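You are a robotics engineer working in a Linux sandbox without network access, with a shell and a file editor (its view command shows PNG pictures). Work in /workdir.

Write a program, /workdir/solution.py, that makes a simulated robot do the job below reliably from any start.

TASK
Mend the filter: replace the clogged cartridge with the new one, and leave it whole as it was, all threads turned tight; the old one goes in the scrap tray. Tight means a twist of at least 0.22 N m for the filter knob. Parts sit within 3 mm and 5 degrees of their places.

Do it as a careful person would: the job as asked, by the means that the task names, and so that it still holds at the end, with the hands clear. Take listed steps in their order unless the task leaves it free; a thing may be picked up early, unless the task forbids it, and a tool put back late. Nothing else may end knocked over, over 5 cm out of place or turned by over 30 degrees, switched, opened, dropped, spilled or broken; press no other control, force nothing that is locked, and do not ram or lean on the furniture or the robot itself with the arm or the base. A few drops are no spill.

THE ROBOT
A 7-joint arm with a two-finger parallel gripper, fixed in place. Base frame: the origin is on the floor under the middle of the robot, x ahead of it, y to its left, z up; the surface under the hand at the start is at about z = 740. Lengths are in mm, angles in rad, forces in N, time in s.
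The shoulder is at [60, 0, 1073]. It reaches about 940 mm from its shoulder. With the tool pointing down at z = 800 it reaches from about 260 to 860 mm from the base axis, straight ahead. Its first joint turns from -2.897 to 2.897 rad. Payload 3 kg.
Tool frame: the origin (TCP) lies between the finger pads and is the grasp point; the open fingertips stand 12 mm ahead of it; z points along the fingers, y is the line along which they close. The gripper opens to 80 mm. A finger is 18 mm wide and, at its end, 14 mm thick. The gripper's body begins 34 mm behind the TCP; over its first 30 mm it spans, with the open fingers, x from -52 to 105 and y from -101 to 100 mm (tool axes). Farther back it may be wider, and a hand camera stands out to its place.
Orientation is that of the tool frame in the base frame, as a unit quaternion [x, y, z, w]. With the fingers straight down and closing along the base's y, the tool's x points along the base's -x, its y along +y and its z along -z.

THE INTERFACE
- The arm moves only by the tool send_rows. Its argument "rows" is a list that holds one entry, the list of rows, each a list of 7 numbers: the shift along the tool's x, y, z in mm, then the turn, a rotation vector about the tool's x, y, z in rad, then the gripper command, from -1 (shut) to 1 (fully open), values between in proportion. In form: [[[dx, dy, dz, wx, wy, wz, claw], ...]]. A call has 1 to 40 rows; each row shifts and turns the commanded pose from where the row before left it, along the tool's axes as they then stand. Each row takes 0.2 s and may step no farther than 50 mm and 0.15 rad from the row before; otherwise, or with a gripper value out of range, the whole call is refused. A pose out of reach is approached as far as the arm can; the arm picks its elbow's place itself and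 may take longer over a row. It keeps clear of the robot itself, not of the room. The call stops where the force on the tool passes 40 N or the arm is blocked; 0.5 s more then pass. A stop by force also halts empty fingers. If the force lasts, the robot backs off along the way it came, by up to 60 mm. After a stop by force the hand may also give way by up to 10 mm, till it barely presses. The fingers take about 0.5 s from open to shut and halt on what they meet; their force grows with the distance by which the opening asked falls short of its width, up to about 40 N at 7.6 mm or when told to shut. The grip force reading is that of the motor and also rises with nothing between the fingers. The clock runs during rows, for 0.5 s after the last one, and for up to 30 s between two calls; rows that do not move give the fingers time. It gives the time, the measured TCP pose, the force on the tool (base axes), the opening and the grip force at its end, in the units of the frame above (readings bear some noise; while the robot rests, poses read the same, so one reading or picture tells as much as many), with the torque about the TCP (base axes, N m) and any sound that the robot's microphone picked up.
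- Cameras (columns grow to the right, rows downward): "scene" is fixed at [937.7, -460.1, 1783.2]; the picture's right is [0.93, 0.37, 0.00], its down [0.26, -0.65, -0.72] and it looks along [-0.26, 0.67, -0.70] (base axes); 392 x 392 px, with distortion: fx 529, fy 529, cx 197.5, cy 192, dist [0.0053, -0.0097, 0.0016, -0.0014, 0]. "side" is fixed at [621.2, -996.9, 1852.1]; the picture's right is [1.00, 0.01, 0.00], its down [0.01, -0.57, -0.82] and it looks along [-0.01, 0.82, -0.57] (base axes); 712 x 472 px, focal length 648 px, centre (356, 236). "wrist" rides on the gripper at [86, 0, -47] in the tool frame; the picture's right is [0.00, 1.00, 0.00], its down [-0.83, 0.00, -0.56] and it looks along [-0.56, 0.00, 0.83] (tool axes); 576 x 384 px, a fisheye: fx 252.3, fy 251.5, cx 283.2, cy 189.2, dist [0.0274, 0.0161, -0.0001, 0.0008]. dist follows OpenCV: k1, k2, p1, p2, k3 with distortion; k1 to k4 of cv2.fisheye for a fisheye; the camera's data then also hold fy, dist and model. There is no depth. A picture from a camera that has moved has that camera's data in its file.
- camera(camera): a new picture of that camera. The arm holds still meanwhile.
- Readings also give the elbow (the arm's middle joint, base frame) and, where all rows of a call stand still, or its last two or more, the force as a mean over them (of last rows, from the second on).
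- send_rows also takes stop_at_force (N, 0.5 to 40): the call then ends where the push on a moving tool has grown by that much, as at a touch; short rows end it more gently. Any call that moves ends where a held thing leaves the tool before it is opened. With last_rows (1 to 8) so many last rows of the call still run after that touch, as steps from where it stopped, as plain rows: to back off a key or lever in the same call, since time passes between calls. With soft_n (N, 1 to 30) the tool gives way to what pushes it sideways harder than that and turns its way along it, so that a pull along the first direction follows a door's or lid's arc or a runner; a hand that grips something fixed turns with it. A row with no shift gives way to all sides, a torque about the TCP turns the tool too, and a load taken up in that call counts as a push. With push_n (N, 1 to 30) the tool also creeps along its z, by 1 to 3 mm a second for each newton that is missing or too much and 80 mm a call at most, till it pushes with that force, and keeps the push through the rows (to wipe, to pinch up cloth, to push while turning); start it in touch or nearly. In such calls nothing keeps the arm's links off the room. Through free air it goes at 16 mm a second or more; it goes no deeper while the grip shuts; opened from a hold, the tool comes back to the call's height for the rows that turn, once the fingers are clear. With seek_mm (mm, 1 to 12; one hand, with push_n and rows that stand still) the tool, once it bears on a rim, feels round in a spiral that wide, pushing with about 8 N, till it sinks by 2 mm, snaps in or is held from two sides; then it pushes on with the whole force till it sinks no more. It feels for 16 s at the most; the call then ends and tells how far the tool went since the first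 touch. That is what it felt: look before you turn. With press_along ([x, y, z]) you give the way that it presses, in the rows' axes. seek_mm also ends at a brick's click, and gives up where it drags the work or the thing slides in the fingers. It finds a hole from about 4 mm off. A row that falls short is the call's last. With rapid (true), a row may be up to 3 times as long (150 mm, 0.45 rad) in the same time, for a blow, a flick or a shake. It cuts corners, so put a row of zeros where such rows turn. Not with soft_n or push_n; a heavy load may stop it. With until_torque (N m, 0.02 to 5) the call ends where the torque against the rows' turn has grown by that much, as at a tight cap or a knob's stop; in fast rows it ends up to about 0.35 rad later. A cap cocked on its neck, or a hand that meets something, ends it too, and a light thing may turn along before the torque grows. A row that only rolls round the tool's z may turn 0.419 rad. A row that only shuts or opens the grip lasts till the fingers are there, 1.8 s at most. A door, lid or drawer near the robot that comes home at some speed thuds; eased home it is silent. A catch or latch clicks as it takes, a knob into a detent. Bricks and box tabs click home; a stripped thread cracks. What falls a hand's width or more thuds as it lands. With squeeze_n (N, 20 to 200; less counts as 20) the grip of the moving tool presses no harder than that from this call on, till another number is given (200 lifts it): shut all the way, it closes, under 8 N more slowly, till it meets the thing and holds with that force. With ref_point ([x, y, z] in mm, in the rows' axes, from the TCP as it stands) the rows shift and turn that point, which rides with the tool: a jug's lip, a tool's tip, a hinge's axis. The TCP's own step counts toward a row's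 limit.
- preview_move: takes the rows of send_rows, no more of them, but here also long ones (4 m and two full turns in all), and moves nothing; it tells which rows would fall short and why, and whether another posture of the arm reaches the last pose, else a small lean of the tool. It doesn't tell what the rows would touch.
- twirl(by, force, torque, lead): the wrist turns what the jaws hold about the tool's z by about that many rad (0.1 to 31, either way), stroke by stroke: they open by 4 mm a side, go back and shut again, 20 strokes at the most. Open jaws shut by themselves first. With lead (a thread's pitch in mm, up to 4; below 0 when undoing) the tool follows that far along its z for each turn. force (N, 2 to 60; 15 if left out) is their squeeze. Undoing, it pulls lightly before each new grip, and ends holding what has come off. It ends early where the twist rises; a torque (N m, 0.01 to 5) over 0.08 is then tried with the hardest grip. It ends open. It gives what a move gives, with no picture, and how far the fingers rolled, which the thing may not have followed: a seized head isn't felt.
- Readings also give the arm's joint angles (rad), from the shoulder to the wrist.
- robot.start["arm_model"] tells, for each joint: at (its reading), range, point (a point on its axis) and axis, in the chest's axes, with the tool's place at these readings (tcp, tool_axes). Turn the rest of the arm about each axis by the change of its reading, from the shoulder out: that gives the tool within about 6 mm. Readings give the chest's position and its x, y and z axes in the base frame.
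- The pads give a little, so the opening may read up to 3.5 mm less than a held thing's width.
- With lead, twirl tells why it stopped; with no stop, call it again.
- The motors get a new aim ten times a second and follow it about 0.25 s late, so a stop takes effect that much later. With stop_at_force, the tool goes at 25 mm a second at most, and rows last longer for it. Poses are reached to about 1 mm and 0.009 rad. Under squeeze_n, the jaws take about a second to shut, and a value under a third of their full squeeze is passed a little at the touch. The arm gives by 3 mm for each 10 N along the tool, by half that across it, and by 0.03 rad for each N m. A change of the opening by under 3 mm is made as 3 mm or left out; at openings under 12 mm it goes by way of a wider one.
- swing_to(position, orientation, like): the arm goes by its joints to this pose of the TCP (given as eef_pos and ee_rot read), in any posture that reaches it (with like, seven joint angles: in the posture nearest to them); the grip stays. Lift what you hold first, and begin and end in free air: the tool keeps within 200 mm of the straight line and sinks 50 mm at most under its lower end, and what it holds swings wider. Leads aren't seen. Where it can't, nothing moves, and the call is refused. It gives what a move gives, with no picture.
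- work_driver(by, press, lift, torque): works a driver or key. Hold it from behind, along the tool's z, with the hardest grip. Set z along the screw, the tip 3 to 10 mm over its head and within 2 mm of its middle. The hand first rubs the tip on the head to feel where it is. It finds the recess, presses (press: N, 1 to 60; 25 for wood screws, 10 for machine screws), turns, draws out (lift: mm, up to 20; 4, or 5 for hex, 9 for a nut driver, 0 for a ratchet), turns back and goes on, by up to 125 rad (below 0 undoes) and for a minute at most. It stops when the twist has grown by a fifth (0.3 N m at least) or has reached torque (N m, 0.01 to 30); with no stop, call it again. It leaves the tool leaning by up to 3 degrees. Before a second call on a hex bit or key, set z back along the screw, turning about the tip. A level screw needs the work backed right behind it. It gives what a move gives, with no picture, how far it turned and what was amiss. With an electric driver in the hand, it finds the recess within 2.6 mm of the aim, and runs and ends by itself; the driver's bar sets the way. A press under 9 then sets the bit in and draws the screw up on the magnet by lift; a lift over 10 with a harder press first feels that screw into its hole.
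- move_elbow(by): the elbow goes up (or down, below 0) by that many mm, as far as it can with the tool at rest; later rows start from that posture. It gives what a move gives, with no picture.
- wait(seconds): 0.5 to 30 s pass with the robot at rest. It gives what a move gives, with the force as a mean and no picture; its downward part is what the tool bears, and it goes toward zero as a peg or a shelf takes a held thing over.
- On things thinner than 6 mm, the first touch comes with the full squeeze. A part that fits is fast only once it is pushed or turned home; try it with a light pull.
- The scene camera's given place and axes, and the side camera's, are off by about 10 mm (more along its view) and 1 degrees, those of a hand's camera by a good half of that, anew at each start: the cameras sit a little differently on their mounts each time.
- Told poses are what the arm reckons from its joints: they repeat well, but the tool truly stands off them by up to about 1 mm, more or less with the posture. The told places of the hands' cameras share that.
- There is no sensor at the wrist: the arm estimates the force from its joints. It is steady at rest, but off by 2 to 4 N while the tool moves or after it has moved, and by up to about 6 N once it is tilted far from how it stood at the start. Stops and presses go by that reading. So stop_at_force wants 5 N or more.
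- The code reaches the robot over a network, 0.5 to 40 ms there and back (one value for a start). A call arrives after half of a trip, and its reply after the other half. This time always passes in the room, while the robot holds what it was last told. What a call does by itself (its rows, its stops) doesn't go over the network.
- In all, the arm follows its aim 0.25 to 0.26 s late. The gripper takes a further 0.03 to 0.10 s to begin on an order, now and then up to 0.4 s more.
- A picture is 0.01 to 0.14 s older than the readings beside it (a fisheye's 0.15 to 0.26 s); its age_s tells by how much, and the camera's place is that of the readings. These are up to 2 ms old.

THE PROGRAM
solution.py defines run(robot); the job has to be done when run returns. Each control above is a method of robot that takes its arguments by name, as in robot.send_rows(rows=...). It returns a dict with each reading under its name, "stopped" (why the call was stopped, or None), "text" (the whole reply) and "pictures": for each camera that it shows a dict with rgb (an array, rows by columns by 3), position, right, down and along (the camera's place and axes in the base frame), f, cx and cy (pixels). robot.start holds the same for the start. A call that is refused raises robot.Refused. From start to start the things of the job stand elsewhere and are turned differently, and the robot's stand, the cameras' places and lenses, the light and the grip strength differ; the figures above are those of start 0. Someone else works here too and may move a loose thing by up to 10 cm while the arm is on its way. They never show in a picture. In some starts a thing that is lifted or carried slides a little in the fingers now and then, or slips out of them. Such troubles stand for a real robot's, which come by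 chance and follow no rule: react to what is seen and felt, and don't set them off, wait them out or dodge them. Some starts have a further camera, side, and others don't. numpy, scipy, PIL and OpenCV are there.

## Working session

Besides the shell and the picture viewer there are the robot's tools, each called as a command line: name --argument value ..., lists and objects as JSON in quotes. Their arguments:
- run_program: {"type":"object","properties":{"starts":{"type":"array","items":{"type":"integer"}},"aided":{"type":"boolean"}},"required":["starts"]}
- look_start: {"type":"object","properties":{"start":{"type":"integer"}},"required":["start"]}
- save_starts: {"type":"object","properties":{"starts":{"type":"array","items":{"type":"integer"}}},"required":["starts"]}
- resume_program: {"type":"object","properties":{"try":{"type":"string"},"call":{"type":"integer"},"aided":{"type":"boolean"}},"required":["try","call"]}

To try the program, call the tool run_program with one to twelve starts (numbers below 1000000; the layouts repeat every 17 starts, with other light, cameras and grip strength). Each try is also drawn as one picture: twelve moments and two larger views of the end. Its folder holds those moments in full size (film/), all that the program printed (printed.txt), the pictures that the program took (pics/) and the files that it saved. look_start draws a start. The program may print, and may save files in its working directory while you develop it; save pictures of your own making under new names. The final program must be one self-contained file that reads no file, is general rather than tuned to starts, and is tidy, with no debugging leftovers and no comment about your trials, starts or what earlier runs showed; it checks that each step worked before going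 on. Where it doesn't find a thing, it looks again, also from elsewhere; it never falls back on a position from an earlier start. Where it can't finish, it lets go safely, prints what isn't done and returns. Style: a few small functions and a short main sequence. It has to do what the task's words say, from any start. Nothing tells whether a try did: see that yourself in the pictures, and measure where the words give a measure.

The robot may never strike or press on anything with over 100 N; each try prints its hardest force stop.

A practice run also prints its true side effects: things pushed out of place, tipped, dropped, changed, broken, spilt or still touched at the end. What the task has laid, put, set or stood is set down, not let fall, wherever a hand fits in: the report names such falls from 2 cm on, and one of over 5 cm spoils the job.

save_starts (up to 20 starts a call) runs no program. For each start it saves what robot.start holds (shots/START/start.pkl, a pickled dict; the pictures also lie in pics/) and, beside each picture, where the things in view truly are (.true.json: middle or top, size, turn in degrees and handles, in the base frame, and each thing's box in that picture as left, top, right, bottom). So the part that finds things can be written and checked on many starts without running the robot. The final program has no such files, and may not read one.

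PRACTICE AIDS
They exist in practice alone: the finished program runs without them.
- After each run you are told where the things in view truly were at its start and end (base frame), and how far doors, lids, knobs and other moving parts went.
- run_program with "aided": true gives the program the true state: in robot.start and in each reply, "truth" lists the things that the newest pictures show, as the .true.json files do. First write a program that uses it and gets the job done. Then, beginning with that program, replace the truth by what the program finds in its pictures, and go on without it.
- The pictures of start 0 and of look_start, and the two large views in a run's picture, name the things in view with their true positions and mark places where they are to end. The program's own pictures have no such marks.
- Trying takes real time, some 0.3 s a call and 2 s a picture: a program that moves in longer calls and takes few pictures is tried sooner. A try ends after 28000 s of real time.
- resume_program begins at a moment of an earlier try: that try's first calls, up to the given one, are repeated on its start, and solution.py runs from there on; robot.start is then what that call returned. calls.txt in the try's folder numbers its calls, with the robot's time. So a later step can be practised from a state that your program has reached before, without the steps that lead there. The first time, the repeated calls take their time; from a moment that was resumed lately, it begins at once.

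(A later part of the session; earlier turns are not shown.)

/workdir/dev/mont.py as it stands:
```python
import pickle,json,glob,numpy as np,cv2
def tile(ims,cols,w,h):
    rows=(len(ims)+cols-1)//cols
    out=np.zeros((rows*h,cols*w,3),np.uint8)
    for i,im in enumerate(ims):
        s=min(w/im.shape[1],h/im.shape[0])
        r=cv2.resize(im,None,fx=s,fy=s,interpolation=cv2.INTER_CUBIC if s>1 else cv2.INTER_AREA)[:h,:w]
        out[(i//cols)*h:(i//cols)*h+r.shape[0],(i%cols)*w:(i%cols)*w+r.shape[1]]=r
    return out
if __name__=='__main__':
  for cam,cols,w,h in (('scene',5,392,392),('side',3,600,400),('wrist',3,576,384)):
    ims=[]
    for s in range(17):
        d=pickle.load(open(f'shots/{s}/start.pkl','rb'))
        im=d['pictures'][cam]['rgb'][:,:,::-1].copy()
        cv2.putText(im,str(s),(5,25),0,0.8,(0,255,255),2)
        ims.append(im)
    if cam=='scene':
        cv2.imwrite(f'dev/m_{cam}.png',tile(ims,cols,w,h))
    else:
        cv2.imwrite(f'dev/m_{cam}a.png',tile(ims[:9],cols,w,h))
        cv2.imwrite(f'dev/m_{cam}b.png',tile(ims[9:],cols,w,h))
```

View /workdir/dev/m_scene.png

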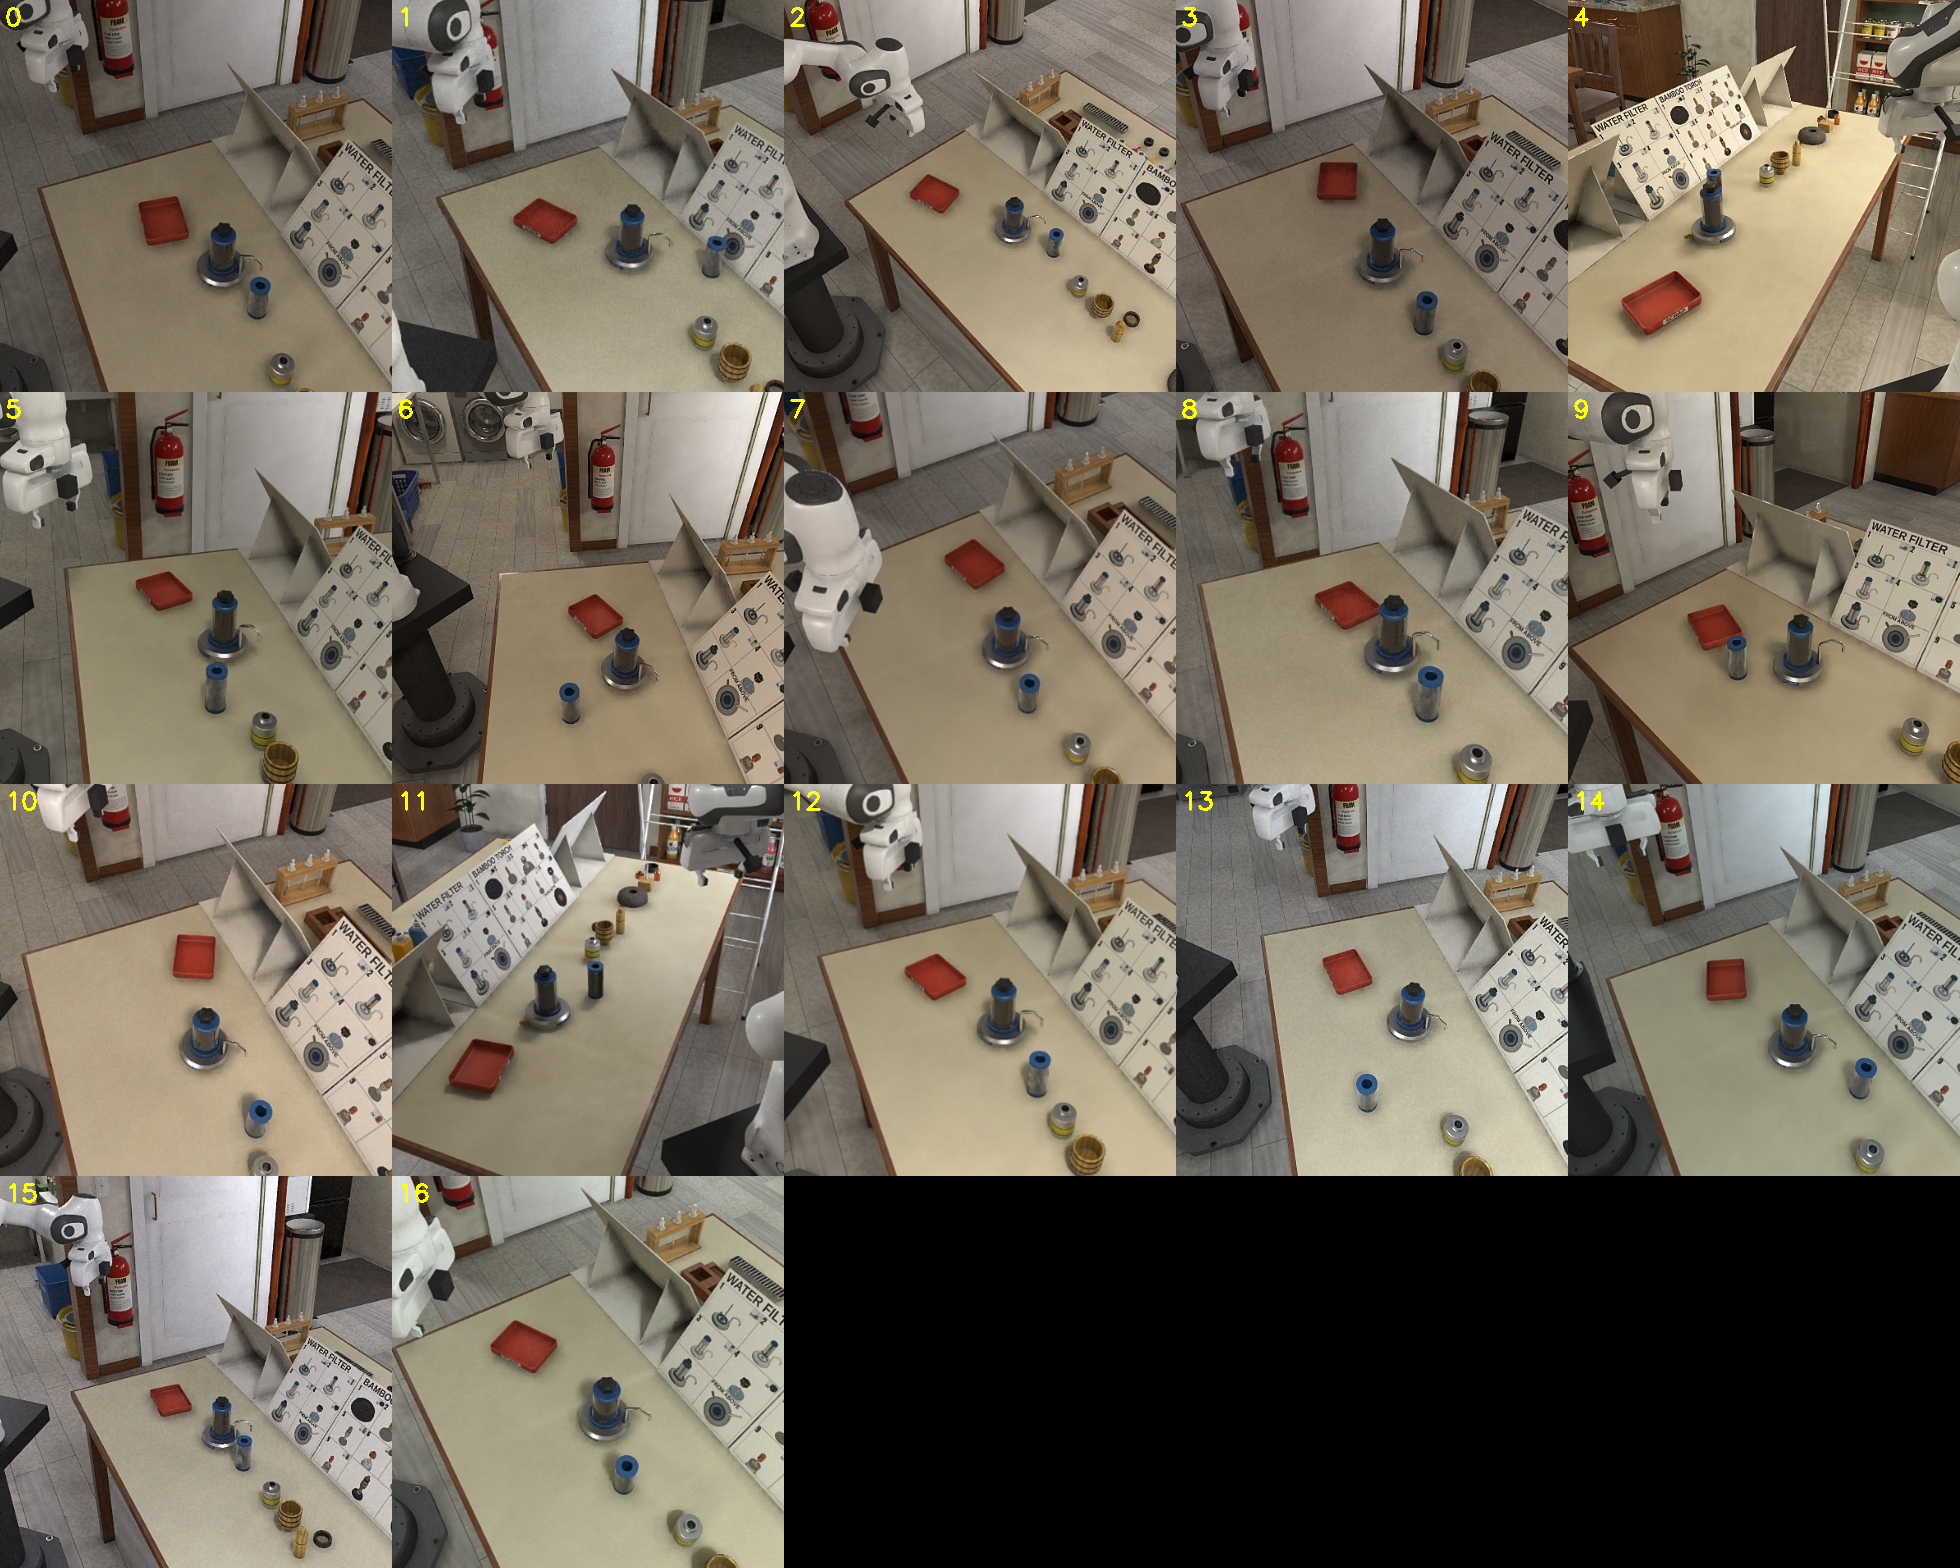

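View /workdir/dev/m_sidea.png

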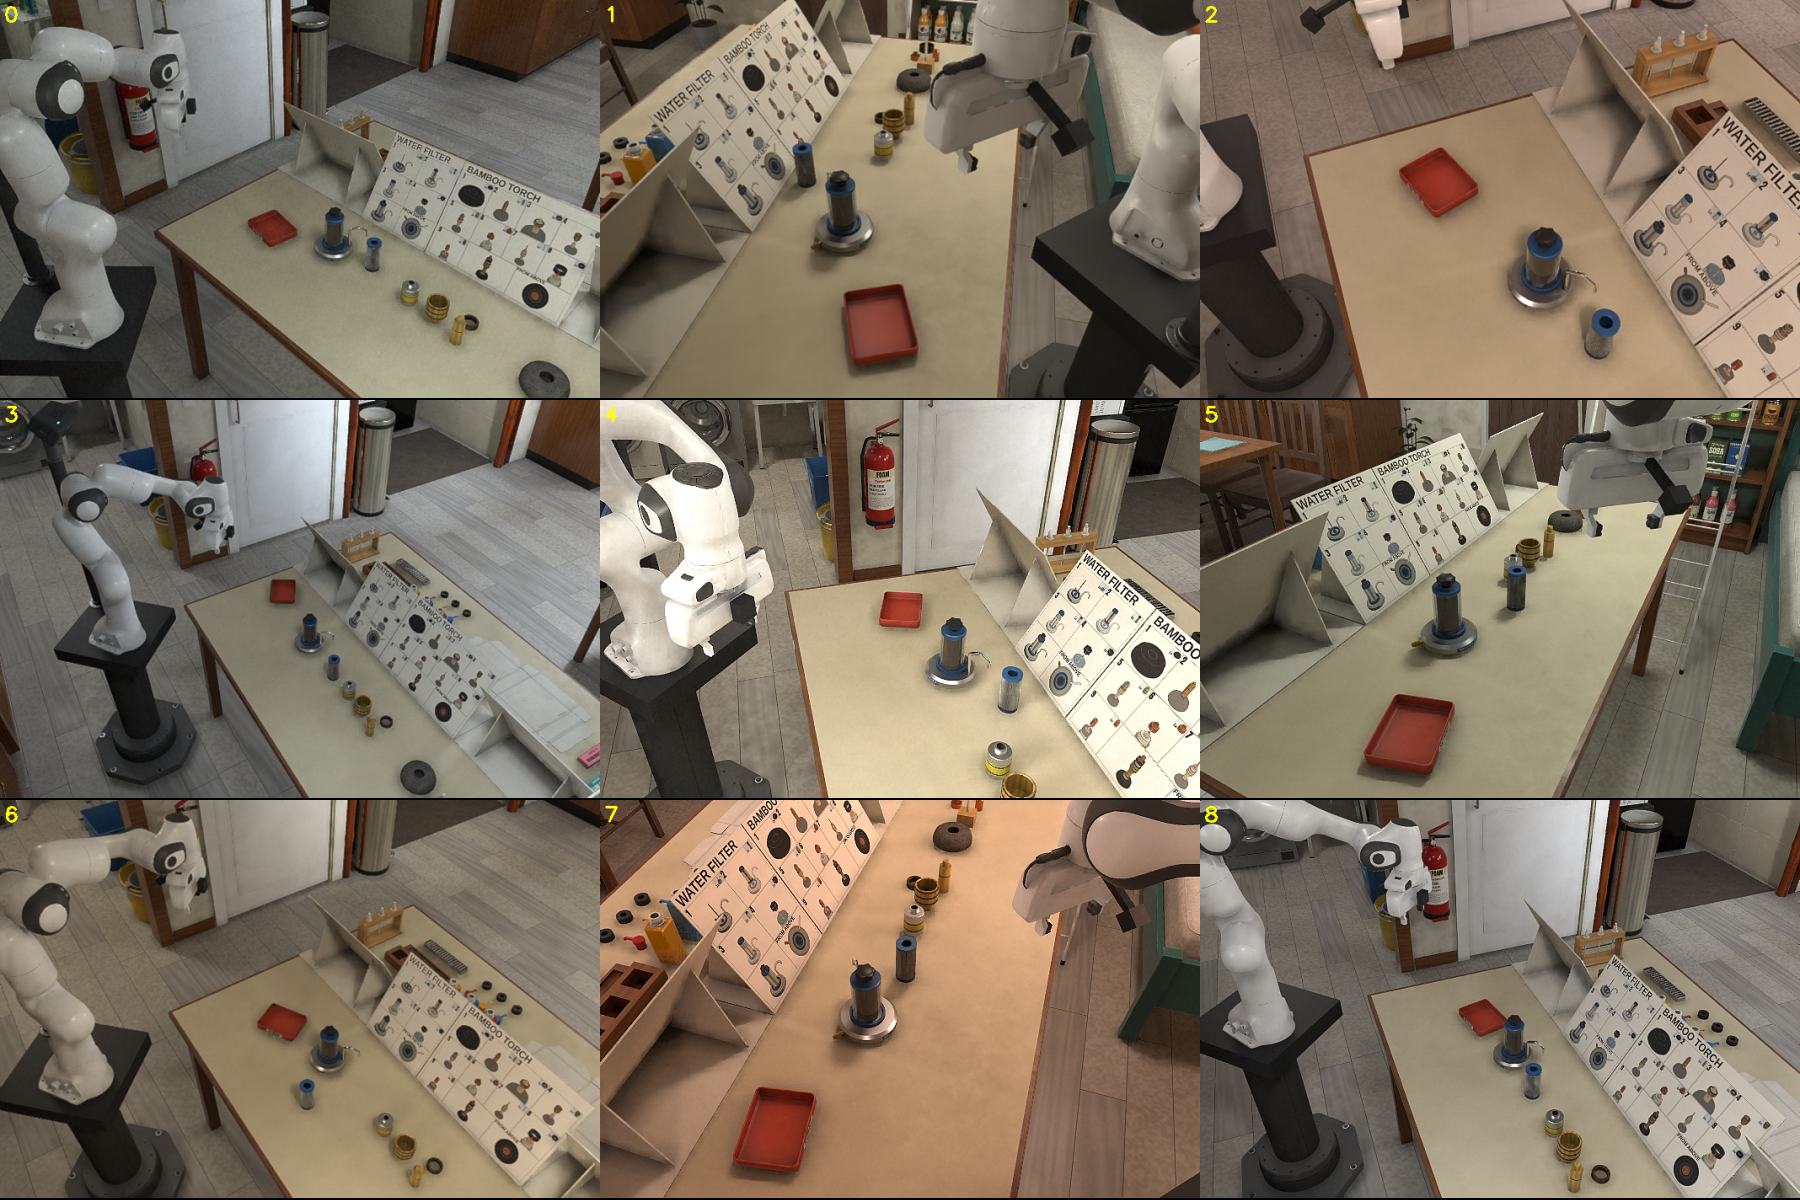

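View /workdir/dev/m_sideb.png

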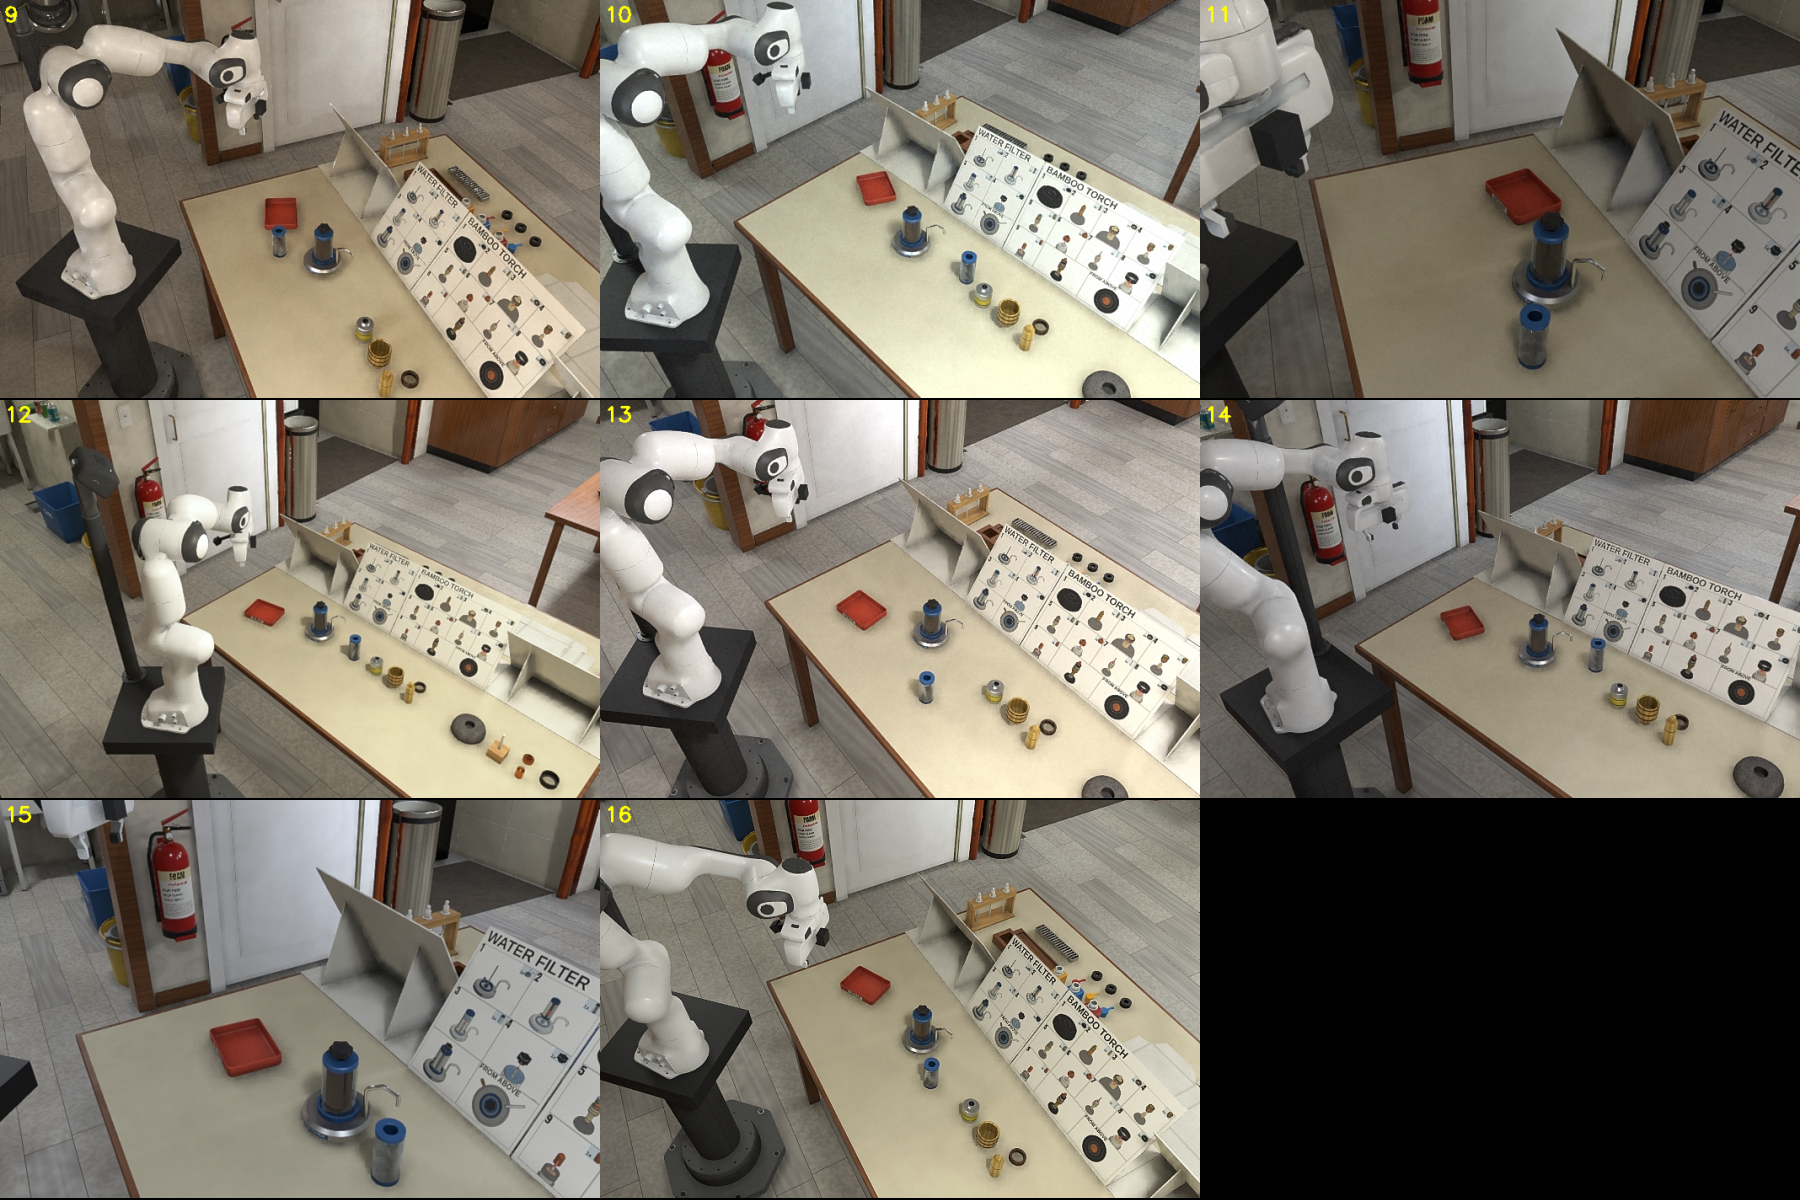

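```bash
cd /workdir; cat > dev/base.py <<'E'
import numpy as np, cv2, pickle
from scipy.spatial.transform import Rotation as Rot
class Arm:
    def __init__(s, robot):
        s.r=robot; s.claw=1.0; s.take(robot.start); s.n=0
    def take(s,r):
        s.last=r; s.p=np.array(r['eef_pos'],float); s.R=Rot.from_quat(r['ee_rot']).as_matrix(); return r
    def log(s,tag):
        r=s.last
        print(tag,'t',r['t'],'p',r['eef_pos'],'q',r['ee_rot'],'F',r['wrist_force'],'T',r['wrist_torque'],'gap',r['finger_gap'],r['finger_force'],'stop',r['stopped'], 'j',r.get('joint angles'))
        extra=[l for l in r['text'].split('\n') if l.split(':')[0] not in ('t','eef_pos','ee_rot','wrist_force','wrist_torque','finger_gap','finger_force','joint angles','elbow','chest position','chest axes')]
        if extra: print('    ',extra)
    def rows(s,p,R,step=40,turn=0.12):
        d=np.array(p,float)-s.p; w=Rot.from_matrix(s.R.T@R).as_rotvec()
        n=int(max(1,np.ceil(np.linalg.norm(d)/step),np.ceil(np.linalg.norm(w)/turn)))
        out=[];C=s.R.copy(); dR=Rot.from_rotvec(w/n).as_matrix()
        for i in range(n):
            out.append([*(C.T@d/n),*(w/n),s.claw]); C=C@dR
        return [[float(x) for x in r] for r in out]
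    def go(s,p,R=None,step=40,turn=0.12,**kw):
        rows=s.rows(p,s.R if R is None else R,step,turn)
        for i in range(0,len(rows),40):
            s.take(s.r.send_rows(rows=[rows[i:i+40]],**kw))
            if s.last['stopped']: break
        return s.last
    def grip(s,claw,n=1,**kw):
        s.claw=claw
        return s.take(s.r.send_rows(rows=[[[0,0,0,0,0,0,claw]]*n],**kw))
    def pic(s,name,cam='wrist'):
        r=s.r.camera(camera=cam)
        pickle.dump(dict(pic=r['pictures'][cam],truth=r.get('truth'),p=s.p,R=s.R,gap=s.last['finger_gap']),open(name+'.pkl','wb'))
        return r['pictures'][cam]
def down(yaw,tilt=0):
    return (Rot.from_euler('z',yaw)*Rot.from_euler('y',np.pi-tilt)).as_matrix()
def truth(r):
    t=r['truth']
    return t
E
cat dev/base.py > solution.py; cat >> solution.py <<'E'
def run(robot):
    a=Arm(robot)
    print(robot.start['truth'])
    print([x for x in dir(robot) if not x.startswith('_')])
    F=np.array([704,301,0.]); C=np.array([816,221,0.])
    yaw=np.arctan2(F[1],F[0]-60); u=np.array([np.cos(yaw),np.sin(yaw),0]); Z=np.array([0,0,1.])
    a.go(F-u*150+Z*1050,down(yaw)); a.log('a'); print(a.last.keys(), a.last['pictures'].keys()); a.pic('a')
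    a.go(F+Z*1000,down(yaw)); a.log('b'); a.pic('b')
    a.go(F+Z*930,down(yaw)); a.log('c'); a.pic('c')
    a.go(F+u*70+Z*950,down(yaw)); a.log('d'); a.pic('d')
    a.go(F-u*80+Z*950,down(yaw)); a.log('e')
    a.go(F-u*80+Z*850,down(yaw,0.4)); a.log('f'); a.pic('f')
    a.go(F-u*80+Z*980,down(yaw,0.4)); a.log('g')
    a.go(F+np.array([170,0,0])+Z*980,down(0.78,0.5)); a.log('h'); a.pic('h')
E
```

```text
(no output)
```

run_program --starts '[0]' --aided true

```text
start 0: the program ran to its end; ended at 15 s after 14 calls; force stops 0; side effects: none; picture: runs/002_start0/film.png
truly, at the start (base frame, mm): cartridge middle [816.0, 221.0, 789.0], turned -83.0 degrees; clear filter housing middle [704.0, 301.0, 818.0], turned -45.0 degrees; filter knob middle [704.0, 301.0, 883.0], turned -45.0 degrees; clogged cartridge middle [704.0, 301.0, 813.0], turned -45.0 degrees; scrap tray top [509.0, 391.0, 744.0], turned -55.0 degrees; scrap tray middle [509.0, 391.0, 752.0], turned -55.0 degrees
truly, at the end (base frame, mm): cartridge middle [816.0, 221.0, 789.0], turned -83.0 degrees; clear filter housing middle [704.0, 301.0, 818.0], turned -45.0 degrees; filter knob middle [704.0, 301.0, 883.0], turned -45.0 degrees; clogged cartridge middle [704.0, 301.0, 813.0], turned -45.0 degrees; scrap tray top [509.0, 391.0, 744.0], turned -55.0 degrees; filter leaflet middle [961.0, 445.0, 873.0], turned -45.0 degrees; filter base middle [711.0, 295.0, 813.0], turned -45.0 degrees; torch canister middle [905.0, 85.0, 775.0], turned -45.0 degrees; torch basket middle [965.0, 18.0, 775.0], turned -45.0 degrees; bamboo torch leaflet middle [1200.0, 205.0, 873.0], turned -45.0 degrees; blue syrup bottle middle [1126.0, 556.0, 803.0], turned 138.0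 degrees; rattan collar middle [1054.0, 0.0, 748.0], turned -45.0 degrees; bamboo stem middle [1004.0, -57.0, 785.0], turned -45.0 degrees; scrap tray middle [509.0, 391.0, 752.0], turned -55.0 degrees; syrup caddy leaflet middle [722.0, 687.0, 873.0], turned 135.0 degrees
p tray', 'top': [509.0, 391.0, 744.0], 'size': [134.0, 104.0], 'yaw': -55.0}, {'name': 'scrap tray', 'centre': [509.0, 391.0, 752.0], 'size': [140.0, 110.0, 25.0], 'yaw': -55.0, 'tilt': 0, 'foot_top_z': [740.0, 765.0]}]
['Refused', 'start']
a t 3.3 p [568.0, 238.7, 1049.4] q [-0.217, 0.976, 0.001, 0.001] F [-0.7, 0.5, -1.0] T [-0.09, -0.3, 0.19] gap 80.1 0.0 stop None j [0.82, 0.063, -0.387, 2.054, 0.031, 1.026, -0.021]
     ["joints allow a turn about the tool's z of: [2.094, -3.491]"]
dict_keys(['stopped', 'text', 't', 'eef_pos', 'ee_rot', 'wrist_force', 'wrist_torque', 'finger_gap', 'finger_force', 'joint angles', 'elbow', "joints allow a turn about the tool's z of", 'chest position', 'chest axes', 'truth', 'pictures']) dict_keys([])
b t 4.6 p [703.3, 301.1, 1001.3] q [-0.217, 0.976, -0.002, -0.002] F [-0.3, -1.4, -0.5] T [0.21, -0.22, 0.07] gap 80.1 0.1 stop None j [0.74, 0.606, -0.396, 1.426, 0.237, 1.161, -0.126]
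     ["joints allow a turn about the tool's z of: [2.443, -3.665]"]
c t 6.3 p [704.8, 300.8, 928.1] q [-0.217, 0.976, 0.002, 0.0] F [-1.3, 0.4, -2.3] T [-0.03, -0.28, 0.21] gap 80.1 0.1 stop None j [0.717, 0.681, -0.36, 1.494, 0.269, 1.012, -0.148]
     ["joints allow a turn about the tool's z of: [2.443, -3.84]"]
d t 7.2 p [767.3, 330.8, 950.5] q [-0.217, 0.976, 0.0, 0.0] F [1.4, 0.0, -2.2] T [-0.02, -0.01, -0.13] gap 80.1 0.1 stop None j [0.609, 0.951, -0.323, 0.949, 0.274, 1.278, -0.101]
     ["joints allow a turn about the tool's z of: [2.269, -3.665]"]
e t 9.3 p [632.5, 266.9, 950.6] q [-0.217, 0.976, 0.001, 0.001] F [1.6, -1.7, -2.4] T [0.29, -0.01, 0.06] gap 80.1 0.0 stop None j [0.819, 0.412, -0.417, 1.871, 0.209, 0.899, -0.138]
     ["joints allow a turn about the tool's z of: [2.618, -3.665]"]
f t 10.6 p [631.5, 267.0, 849.5] q [-0.213, 0.957, 0.041, 0.193] F [-1.2, -0.6, -0.1] T [0.15, -0.38, 0.21] gap 80.1 0.0 stop None j [0.668, 0.51, -0.175, 2.155, 0.469, 0.098, -0.365]
     ["joints allow a turn about the tool's z of: [2.967, -4.538]"]
g t 11.9 p [630.8, 266.1, 980.8] q [-0.213, 0.957, 0.043, 0.195] F [0.7, -0.8, -0.1] T [0.31, -0.04, 0.14] gap 80.1 0.2 stop None j [0.853, 0.234, -0.408, 2.182, 0.23, 0.351, -0.166]
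     ["joints allow a turn about the tool's z of: [2.793, -4.363]"]
h t 14.8 p [873.3, 302.4, 979.9] q [-0.368, 0.896, 0.095, 0.23] F [1.2, -1.7, 0.6] T [0.29, 0.09, 0.43] gap 80.1 0.0 stop None j [0.401, 0.998, -0.141, 0.911, 0.447, 0.817, -0.667]
     ["joints allow a turn about the tool's z of: [2.793, -3.142]"]
```

```bash
cd /workdir; ls -R runs/002_start0 | head -60; cat runs/002_start0/calls.txt | cut -c1-200; cat > dev/show.py <<'E'
import sys,pickle,cv2,numpy as np
sys.path.insert(0,'/workdir/dev')
from mont import tile
ims=[]
cols=int(sys.argv[1]); sc=float(sys.argv[2])
for f in sys.argv[3:]:
    im=pickle.load(open(f,'rb'))['pic']['rgb'][:,:,::-1].copy() if f.endswith('pkl') else cv2.imread(f)
    cv2.putText(im,f.split('/')[-1],(3,14),0,0.45,(0,255,255),1)
    ims.append(im)
cv2.imwrite('/workdir/dev/v.png',tile(ims,cols,int(576*sc),int(384*sc)))
E
python3 dev/show.py 2 1.6 $(find runs/002_start0 -name '*.pkl' | sort)
```

```text
runs/002_start0:
a.pkl
b.pkl
c.pkl
calls.txt
d.pkl
f.pkl
film
film.png
h.pkl
pics
printed.txt
solution.py

runs/002_start0/film:
00_0s.png
01_0s.png
02_6s.png
03_6s.png
04_6s.png
05_6s.png
06_12s.png
07_12s.png
08_12s.png
09_12s.png
10_15s.png
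11_15s.png

runs/002_start0/pics:
000_scene.json
000_scene.png
000_side.json
000_side.png
000_wrist.json
000_wrist.png
002_wrist.json
002_wrist.png
004_wrist.json
004_wrist.png
007_wrist.json
007_wrist.png
009_wrist.json
009_wrist.png
012_wrist.json
012_wrist.png
016_wrist.json
016_wrist.png
1 3.3 s send_rows
2 3.3 s camera
3 4.6 s send_rows
4 4.6 s camera
5 6.3 s send_rows
6 6.3 s camera
7 7.2 s send_rows
8 7.2 s camera
9 9.3 s send_rows
10 10.6 s send_rows
11 10.6 s camera
12 11.9 s send_rows
13 14.8 s send_rows
14 14.8 s camera
```

View /workdir/dev/v.png

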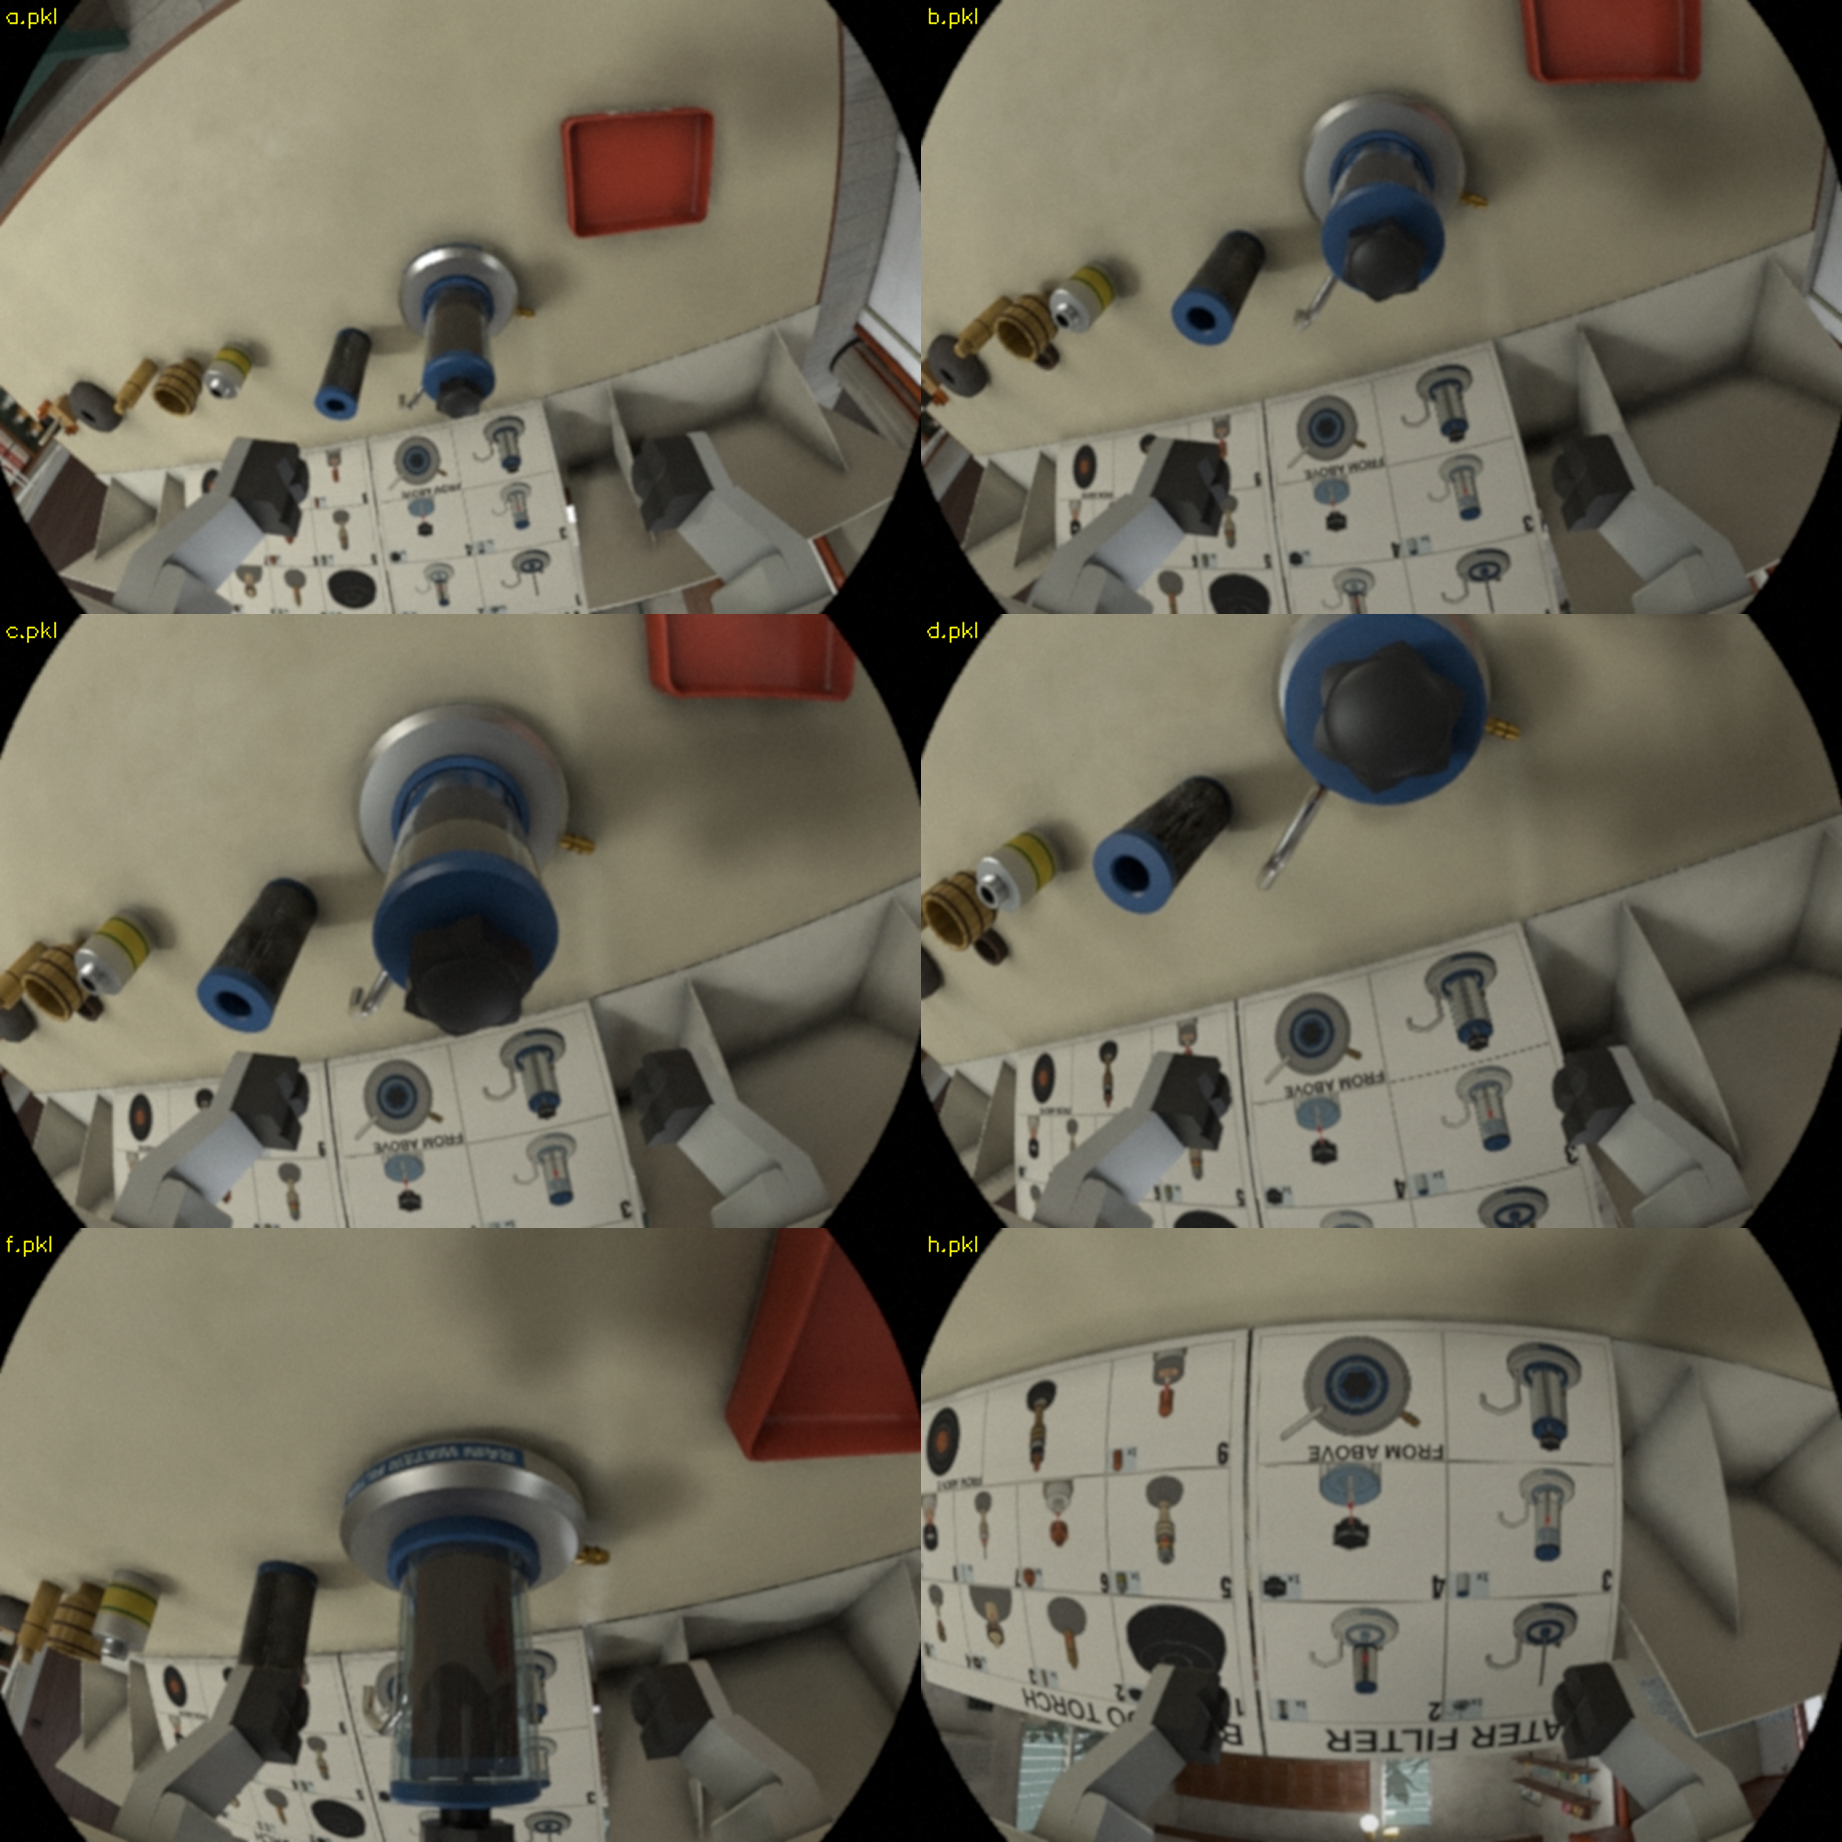

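```bash
cd /workdir; cat >> dev/base.py <<'E'
def tr(a,names=('filter knob',),cam='wrist'):
    r=a.r.camera(camera=cam)
    for t in r['truth'] if isinstance(r['truth'],list) else r['truth']['things']:
        if t['name'] in names and 'centre' in t: print('      TRUE',t['name'],t['centre'],'yaw',t['yaw'],'tilt',t['tilt'],t['foot_top_z'])
E
cat dev/base.py > solution.py; cat >> solution.py <<'E'
def run(robot):
    a=Arm(robot)
    F=np.array([704,301,0.]); C=np.array([816,221,0.])
    yaw=np.arctan2(F[1],F[0]-60); u=np.array([np.cos(yaw),np.sin(yaw),0]); Z=np.array([0,0,1.])
    a.go(F+Z*960,down(yaw)); a.log('b')
    a.claw=0.4
    a.go(F+Z*888,down(yaw),step=20); a.go(F+Z*888,down(yaw)); a.log('c'); a.pic('c')
    for i in range(12):
        a.take(robot.twirl(by=-3.14,force=30,lead=-2.0)); a.log('tw%d'%i); tr(a)
        if i in (0,5): a.pic('t%d'%i)
        if 'off' in a.last['text']: break
    a.pic('e')
E
```

```text
(no output)
```

run_program --starts '[0]' --aided true

```text
start 0: the program ran to its end; ended at 228 s after 31 calls; force stops 0; side effects: none; picture: runs/003_start0/film.png
truly, at the start (base frame, mm): cartridge middle [816.0, 221.0, 789.0], turned -83.0 degrees; clear filter housing middle [704.0, 301.0, 818.0], turned -45.0 degrees; filter knob middle [704.0, 301.0, 883.0], turned -45.0 degrees; clogged cartridge middle [704.0, 301.0, 813.0], turned -45.0 degrees; scrap tray top [509.0, 391.0, 744.0], turned -55.0 degrees; scrap tray middle [509.0, 391.0, 752.0], turned -55.0 degrees
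truly, at the end (base frame, mm): cartridge middle [816.0, 221.0, 789.0], turned -83.0 degrees; clear filter housing middle [703.0, 301.0, 818.0], turned -45.0 degrees; filter knob middle [703.0, 300.0, 889.0], turned -45.0 degrees; clogged cartridge middle [703.0, 300.0, 813.0], turned -45.0 degrees; scrap tray top [509.0, 391.0, 744.0], turned -55.0 degrees; filter base middle [711.0, 295.0, 813.0], turned -45.0 degrees; scrap tray middle [509.0, 391.0, 752.0], turned -55.0 degrees; filter leaflet middle [961.0, 445.0, 873.0], turned -45.0 degrees; torch canister middle [905.0, 85.0, 775.0], turned -45.0 degrees; syrup caddy leaflet middle [722.0, 687.0, 873.0], turned 135.0 degrees; torch basket middle [965.0, 18.0, 775.0], turned -45.0 degrees
'strokes: 2']
      TRUE filter knob [703.0, 300.0, 885.0] yaw 134.0 tilt 0 [874.0, 896.0]
tw5 t 112.0 p [703.3, 299.5, 890.1] q [0.974, 0.227, -0.002, 0.0] F [0.7, 1.4, 0.8] T [0.0, -0.06, 0.06] gap 54.8 0.1 stop None j [-0.017, 0.794, 0.585, 1.501, -0.489, 0.997, -2.901]
     ['mean force: [0.7, 1.37, 0.74]', 'fingers rolled: -3.142', 'strokes: 2']
      TRUE filter knob [703.0, 300.0, 886.0] yaw -46.0 tilt 0 [875.0, 897.0]
tw6 t 131.8 p [703.5, 299.8, 890.9] q [0.974, 0.226, -0.001, 0.002] F [0.7, -1.8, -2.2] T [0.09, 0.08, 0.19] gap 54.8 0.0 stop None j [-0.024, 0.798, 0.595, 1.499, -0.501, 1.004, -2.892]
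     ['mean force: [0.79, -1.83, -2.2]', 'fingers rolled: -3.142', 'strokes: 2']
      TRUE filter knob [703.0, 300.0, 886.0] yaw 134.0 tilt 0 [875.0, 897.0]
tw7 t 151.0 p [703.4, 299.7, 891.4] q [0.974, 0.228, 0.001, 0.001] F [1.2, 1.3, 1.0] T [0.03, 0.1, 0.15] gap 54.8 0.1 stop None j [-0.035, 0.798, 0.607, 1.506, -0.51, 0.998, -2.894]
     ['mean force: [1.09, 1.27, 1.02]', 'fingers rolled: -3.142', 'strokes: 2']
      TRUE filter knob [703.0, 300.0, 887.0] yaw -46.0 tilt 0 [876.0, 898.0]
tw8 t 170.1 p [703.1, 299.4, 892.2] q [0.973, 0.229, -0.001, 0.0] F [-1.0, -0.8, -0.4] T [0.1, -0.27, 0.01] gap 54.8 0.1 stop None j [-0.042, 0.801, 0.616, 1.501, -0.513, 1.007, -2.894]
     ['mean force: [-0.95, -0.71, -0.36]', 'fingers rolled: -3.142', 'strokes: 2']
      TRUE filter knob [703.0, 300.0, 887.0] yaw 134.0 tilt 0 [876.0, 898.0]
tw9 t 189.2 p [703.1, 299.4, 892.7] q [0.973, 0.23, -0.003, 0.002] F [0.4, -1.9, 0.0] T [0.22, -0.19, 0.13] gap 54.8 0.1 stop None j [-0.042, 0.805, 0.621, 1.496, -0.518, 1.016, -2.894]
     ['mean force: [0.31, -1.89, -0.01]', 'fingers rolled: -3.142', 'strokes: 2']
      TRUE filter knob [703.0, 300.0, 888.0] yaw -45.0 tilt 0 [877.0, 899.0]
tw10 t 208.5 p [703.2, 299.9, 893.3] q [0.973, 0.232, -0.002, 0.004] F [-0.7, -0.8, -0.8] T [0.02, -0.23, 0.09] gap 54.8 0.1 stop None j [-0.042, 0.805, 0.623, 1.494, -0.525, 1.018, -2.894]
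     ['mean force: [-0.66, -0.72, -0.77]', 'fingers rolled: -3.142', 'strokes: 2']
      TRUE filter knob [703.0, 300.0, 888.0] yaw 135.0 tilt 0 [877.0, 899.0]
tw11 t 227.6 p [703.0, 299.7, 893.5] q [0.973, 0.231, 0.003, 0.004] F [0.5, 0.7, -1.0] T [-0.14, -0.18, 0.04] gap 54.8 0.0 stop None j [-0.045, 0.799, 0.623, 1.506, -0.529, 1.004, -2.887]
     ['mean force: [0.56, 0.75, -1.1]', 'fingers rolled: -3.142', 'strokes: 2']
      TRUE filter knob [703.0, 300.0, 889.0] yaw -45.0 tilt 0 [878.0, 900.0]
```

```bash
cd /workdir; head -22 runs/003_start0/printed.txt; python3 dev/show.py 2 1.3 runs/003_start0/{c,t0,t5,e}.pkl
```

```text
b t 3.1 p [704.6, 301.4, 959.5] q [-0.217, 0.976, 0.002, -0.003] F [-1.5, 0.2, -0.9] T [0.07, -0.4, 0.16] gap 80.1 0.0 stop None j [0.639, 0.63, -0.262, 1.468, 0.18, 1.072, -0.098]
     ["joints allow a turn about the tool's z of: [2.443, -3.84]"]
c t 5.1 p [704.1, 301.0, 888.7] q [-0.216, 0.976, -0.002, 0.003] F [0.4, 0.4, -1.8] T [-0.06, -0.1, 0.21] gap 56.1 0.2 stop None j [0.63, 0.714, -0.239, 1.52, 0.19, 0.927, -0.103]
     ["joints allow a turn about the tool's z of: [2.443, -4.014]"]
tw0 t 16.3 p [702.1, 299.5, 888.8] q [0.976, 0.217, 0.001, 0.003] F [0.7, -1.0, -1.5] T [0.39, 0.01, 0.09] gap 54.8 0.1 stop None j [0.143, 0.731, 0.37, 1.522, -0.311, 0.948, -2.971]
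     ['mean force: [0.65, -1.09, -1.49]', 'fingers rolled: -3.142', 'strokes: 2']
      TRUE filter knob [704.0, 301.0, 883.0] yaw 134.0 tilt 0 [872.0, 894.0]
tw1 t 35.2 p [704.1, 300.1, 889.3] q [0.976, 0.22, 0.001, -0.001] F [-0.8, -1.0, -0.4] T [0.02, -0.32, 0.07] gap 54.8 0.0 stop None j [0.082, 0.754, 0.449, 1.511, -0.368, 0.958, -2.95]
     ['mean force: [-0.78, -1.13, -0.38]', 'fingers rolled: -3.142', 'strokes: 2']
      TRUE filter knob [703.0, 300.0, 884.0] yaw -46.0 tilt 0 [873.0, 895.0]
tw2 t 53.8 p [702.6, 299.4, 889.7] q [0.975, 0.222, -0.001, 0.001] F [0.4, 0.1, 0.2] T [0.0, -0.02, 0.15] gap 54.8 0.0 stop None j [0.044, 0.764, 0.499, 1.51, -0.415, 0.976, -2.927]
     ['mean force: [0.57, -0.02, 0.12]', 'fingers rolled: -3.142', 'strokes: 2']
      TRUE filter knob [703.0, 300.0, 884.0] yaw 134.0 tilt 0 [873.0, 895.0]
tw3 t 72.9 p [703.7, 299.7, 889.7] q [0.975, 0.223, 0.001, 0.003] F [0.4, -1.1, 0.8] T [0.23, -0.19, 0.12] gap 54.8 0.2 stop None j [0.019, 0.778, 0.534, 1.504, -0.45, 0.983, -2.911]
     ['mean force: [0.36, -1.03, 0.9]', 'fingers rolled: -3.142', 'strokes: 2']
      TRUE filter knob [703.0, 300.0, 885.0] yaw -46.0 tilt 0 [874.0, 896.0]
tw4 t 92.8 p [703.5, 299.6, 889.9] q [0.974, 0.225, 0.001, 0.001] F [-0.2, -0.3, -0.4] T [0.06, -0.04, 0.16] gap 54.8 0.0 stop None j [-0.003, 0.785, 0.564, 1.508, -0.471, 0.986, -2.904]
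     ['mean force: [-0.23, -0.31, -0.37]', 'fingers rolled: -3.142', 'strokes: 2']
      TRUE filter knob [703.0, 300.0, 885.0] yaw 134.0 tilt 0 [874.0, 896.0]
tw5 t 112.0 p [703.3, 299.5, 890.1] q [0.974, 0.227, -0.002, 0.0] F [0.7, 1.4, 0.8] T [0.0, -0.06, 0.06] gap 54.8 0.1 stop None j [-0.017, 0.794, 0.585, 1.501, -0.489, 0.997, -2.901]
     ['mean force: [0.7, 1.37, 0.74]', 'fingers rolled: -3.142', 'strokes: 2']
      TRUE filter knob [703.0, 300.0, 886.0] yaw -46.0 tilt 0 [875.0, 897.0]
```

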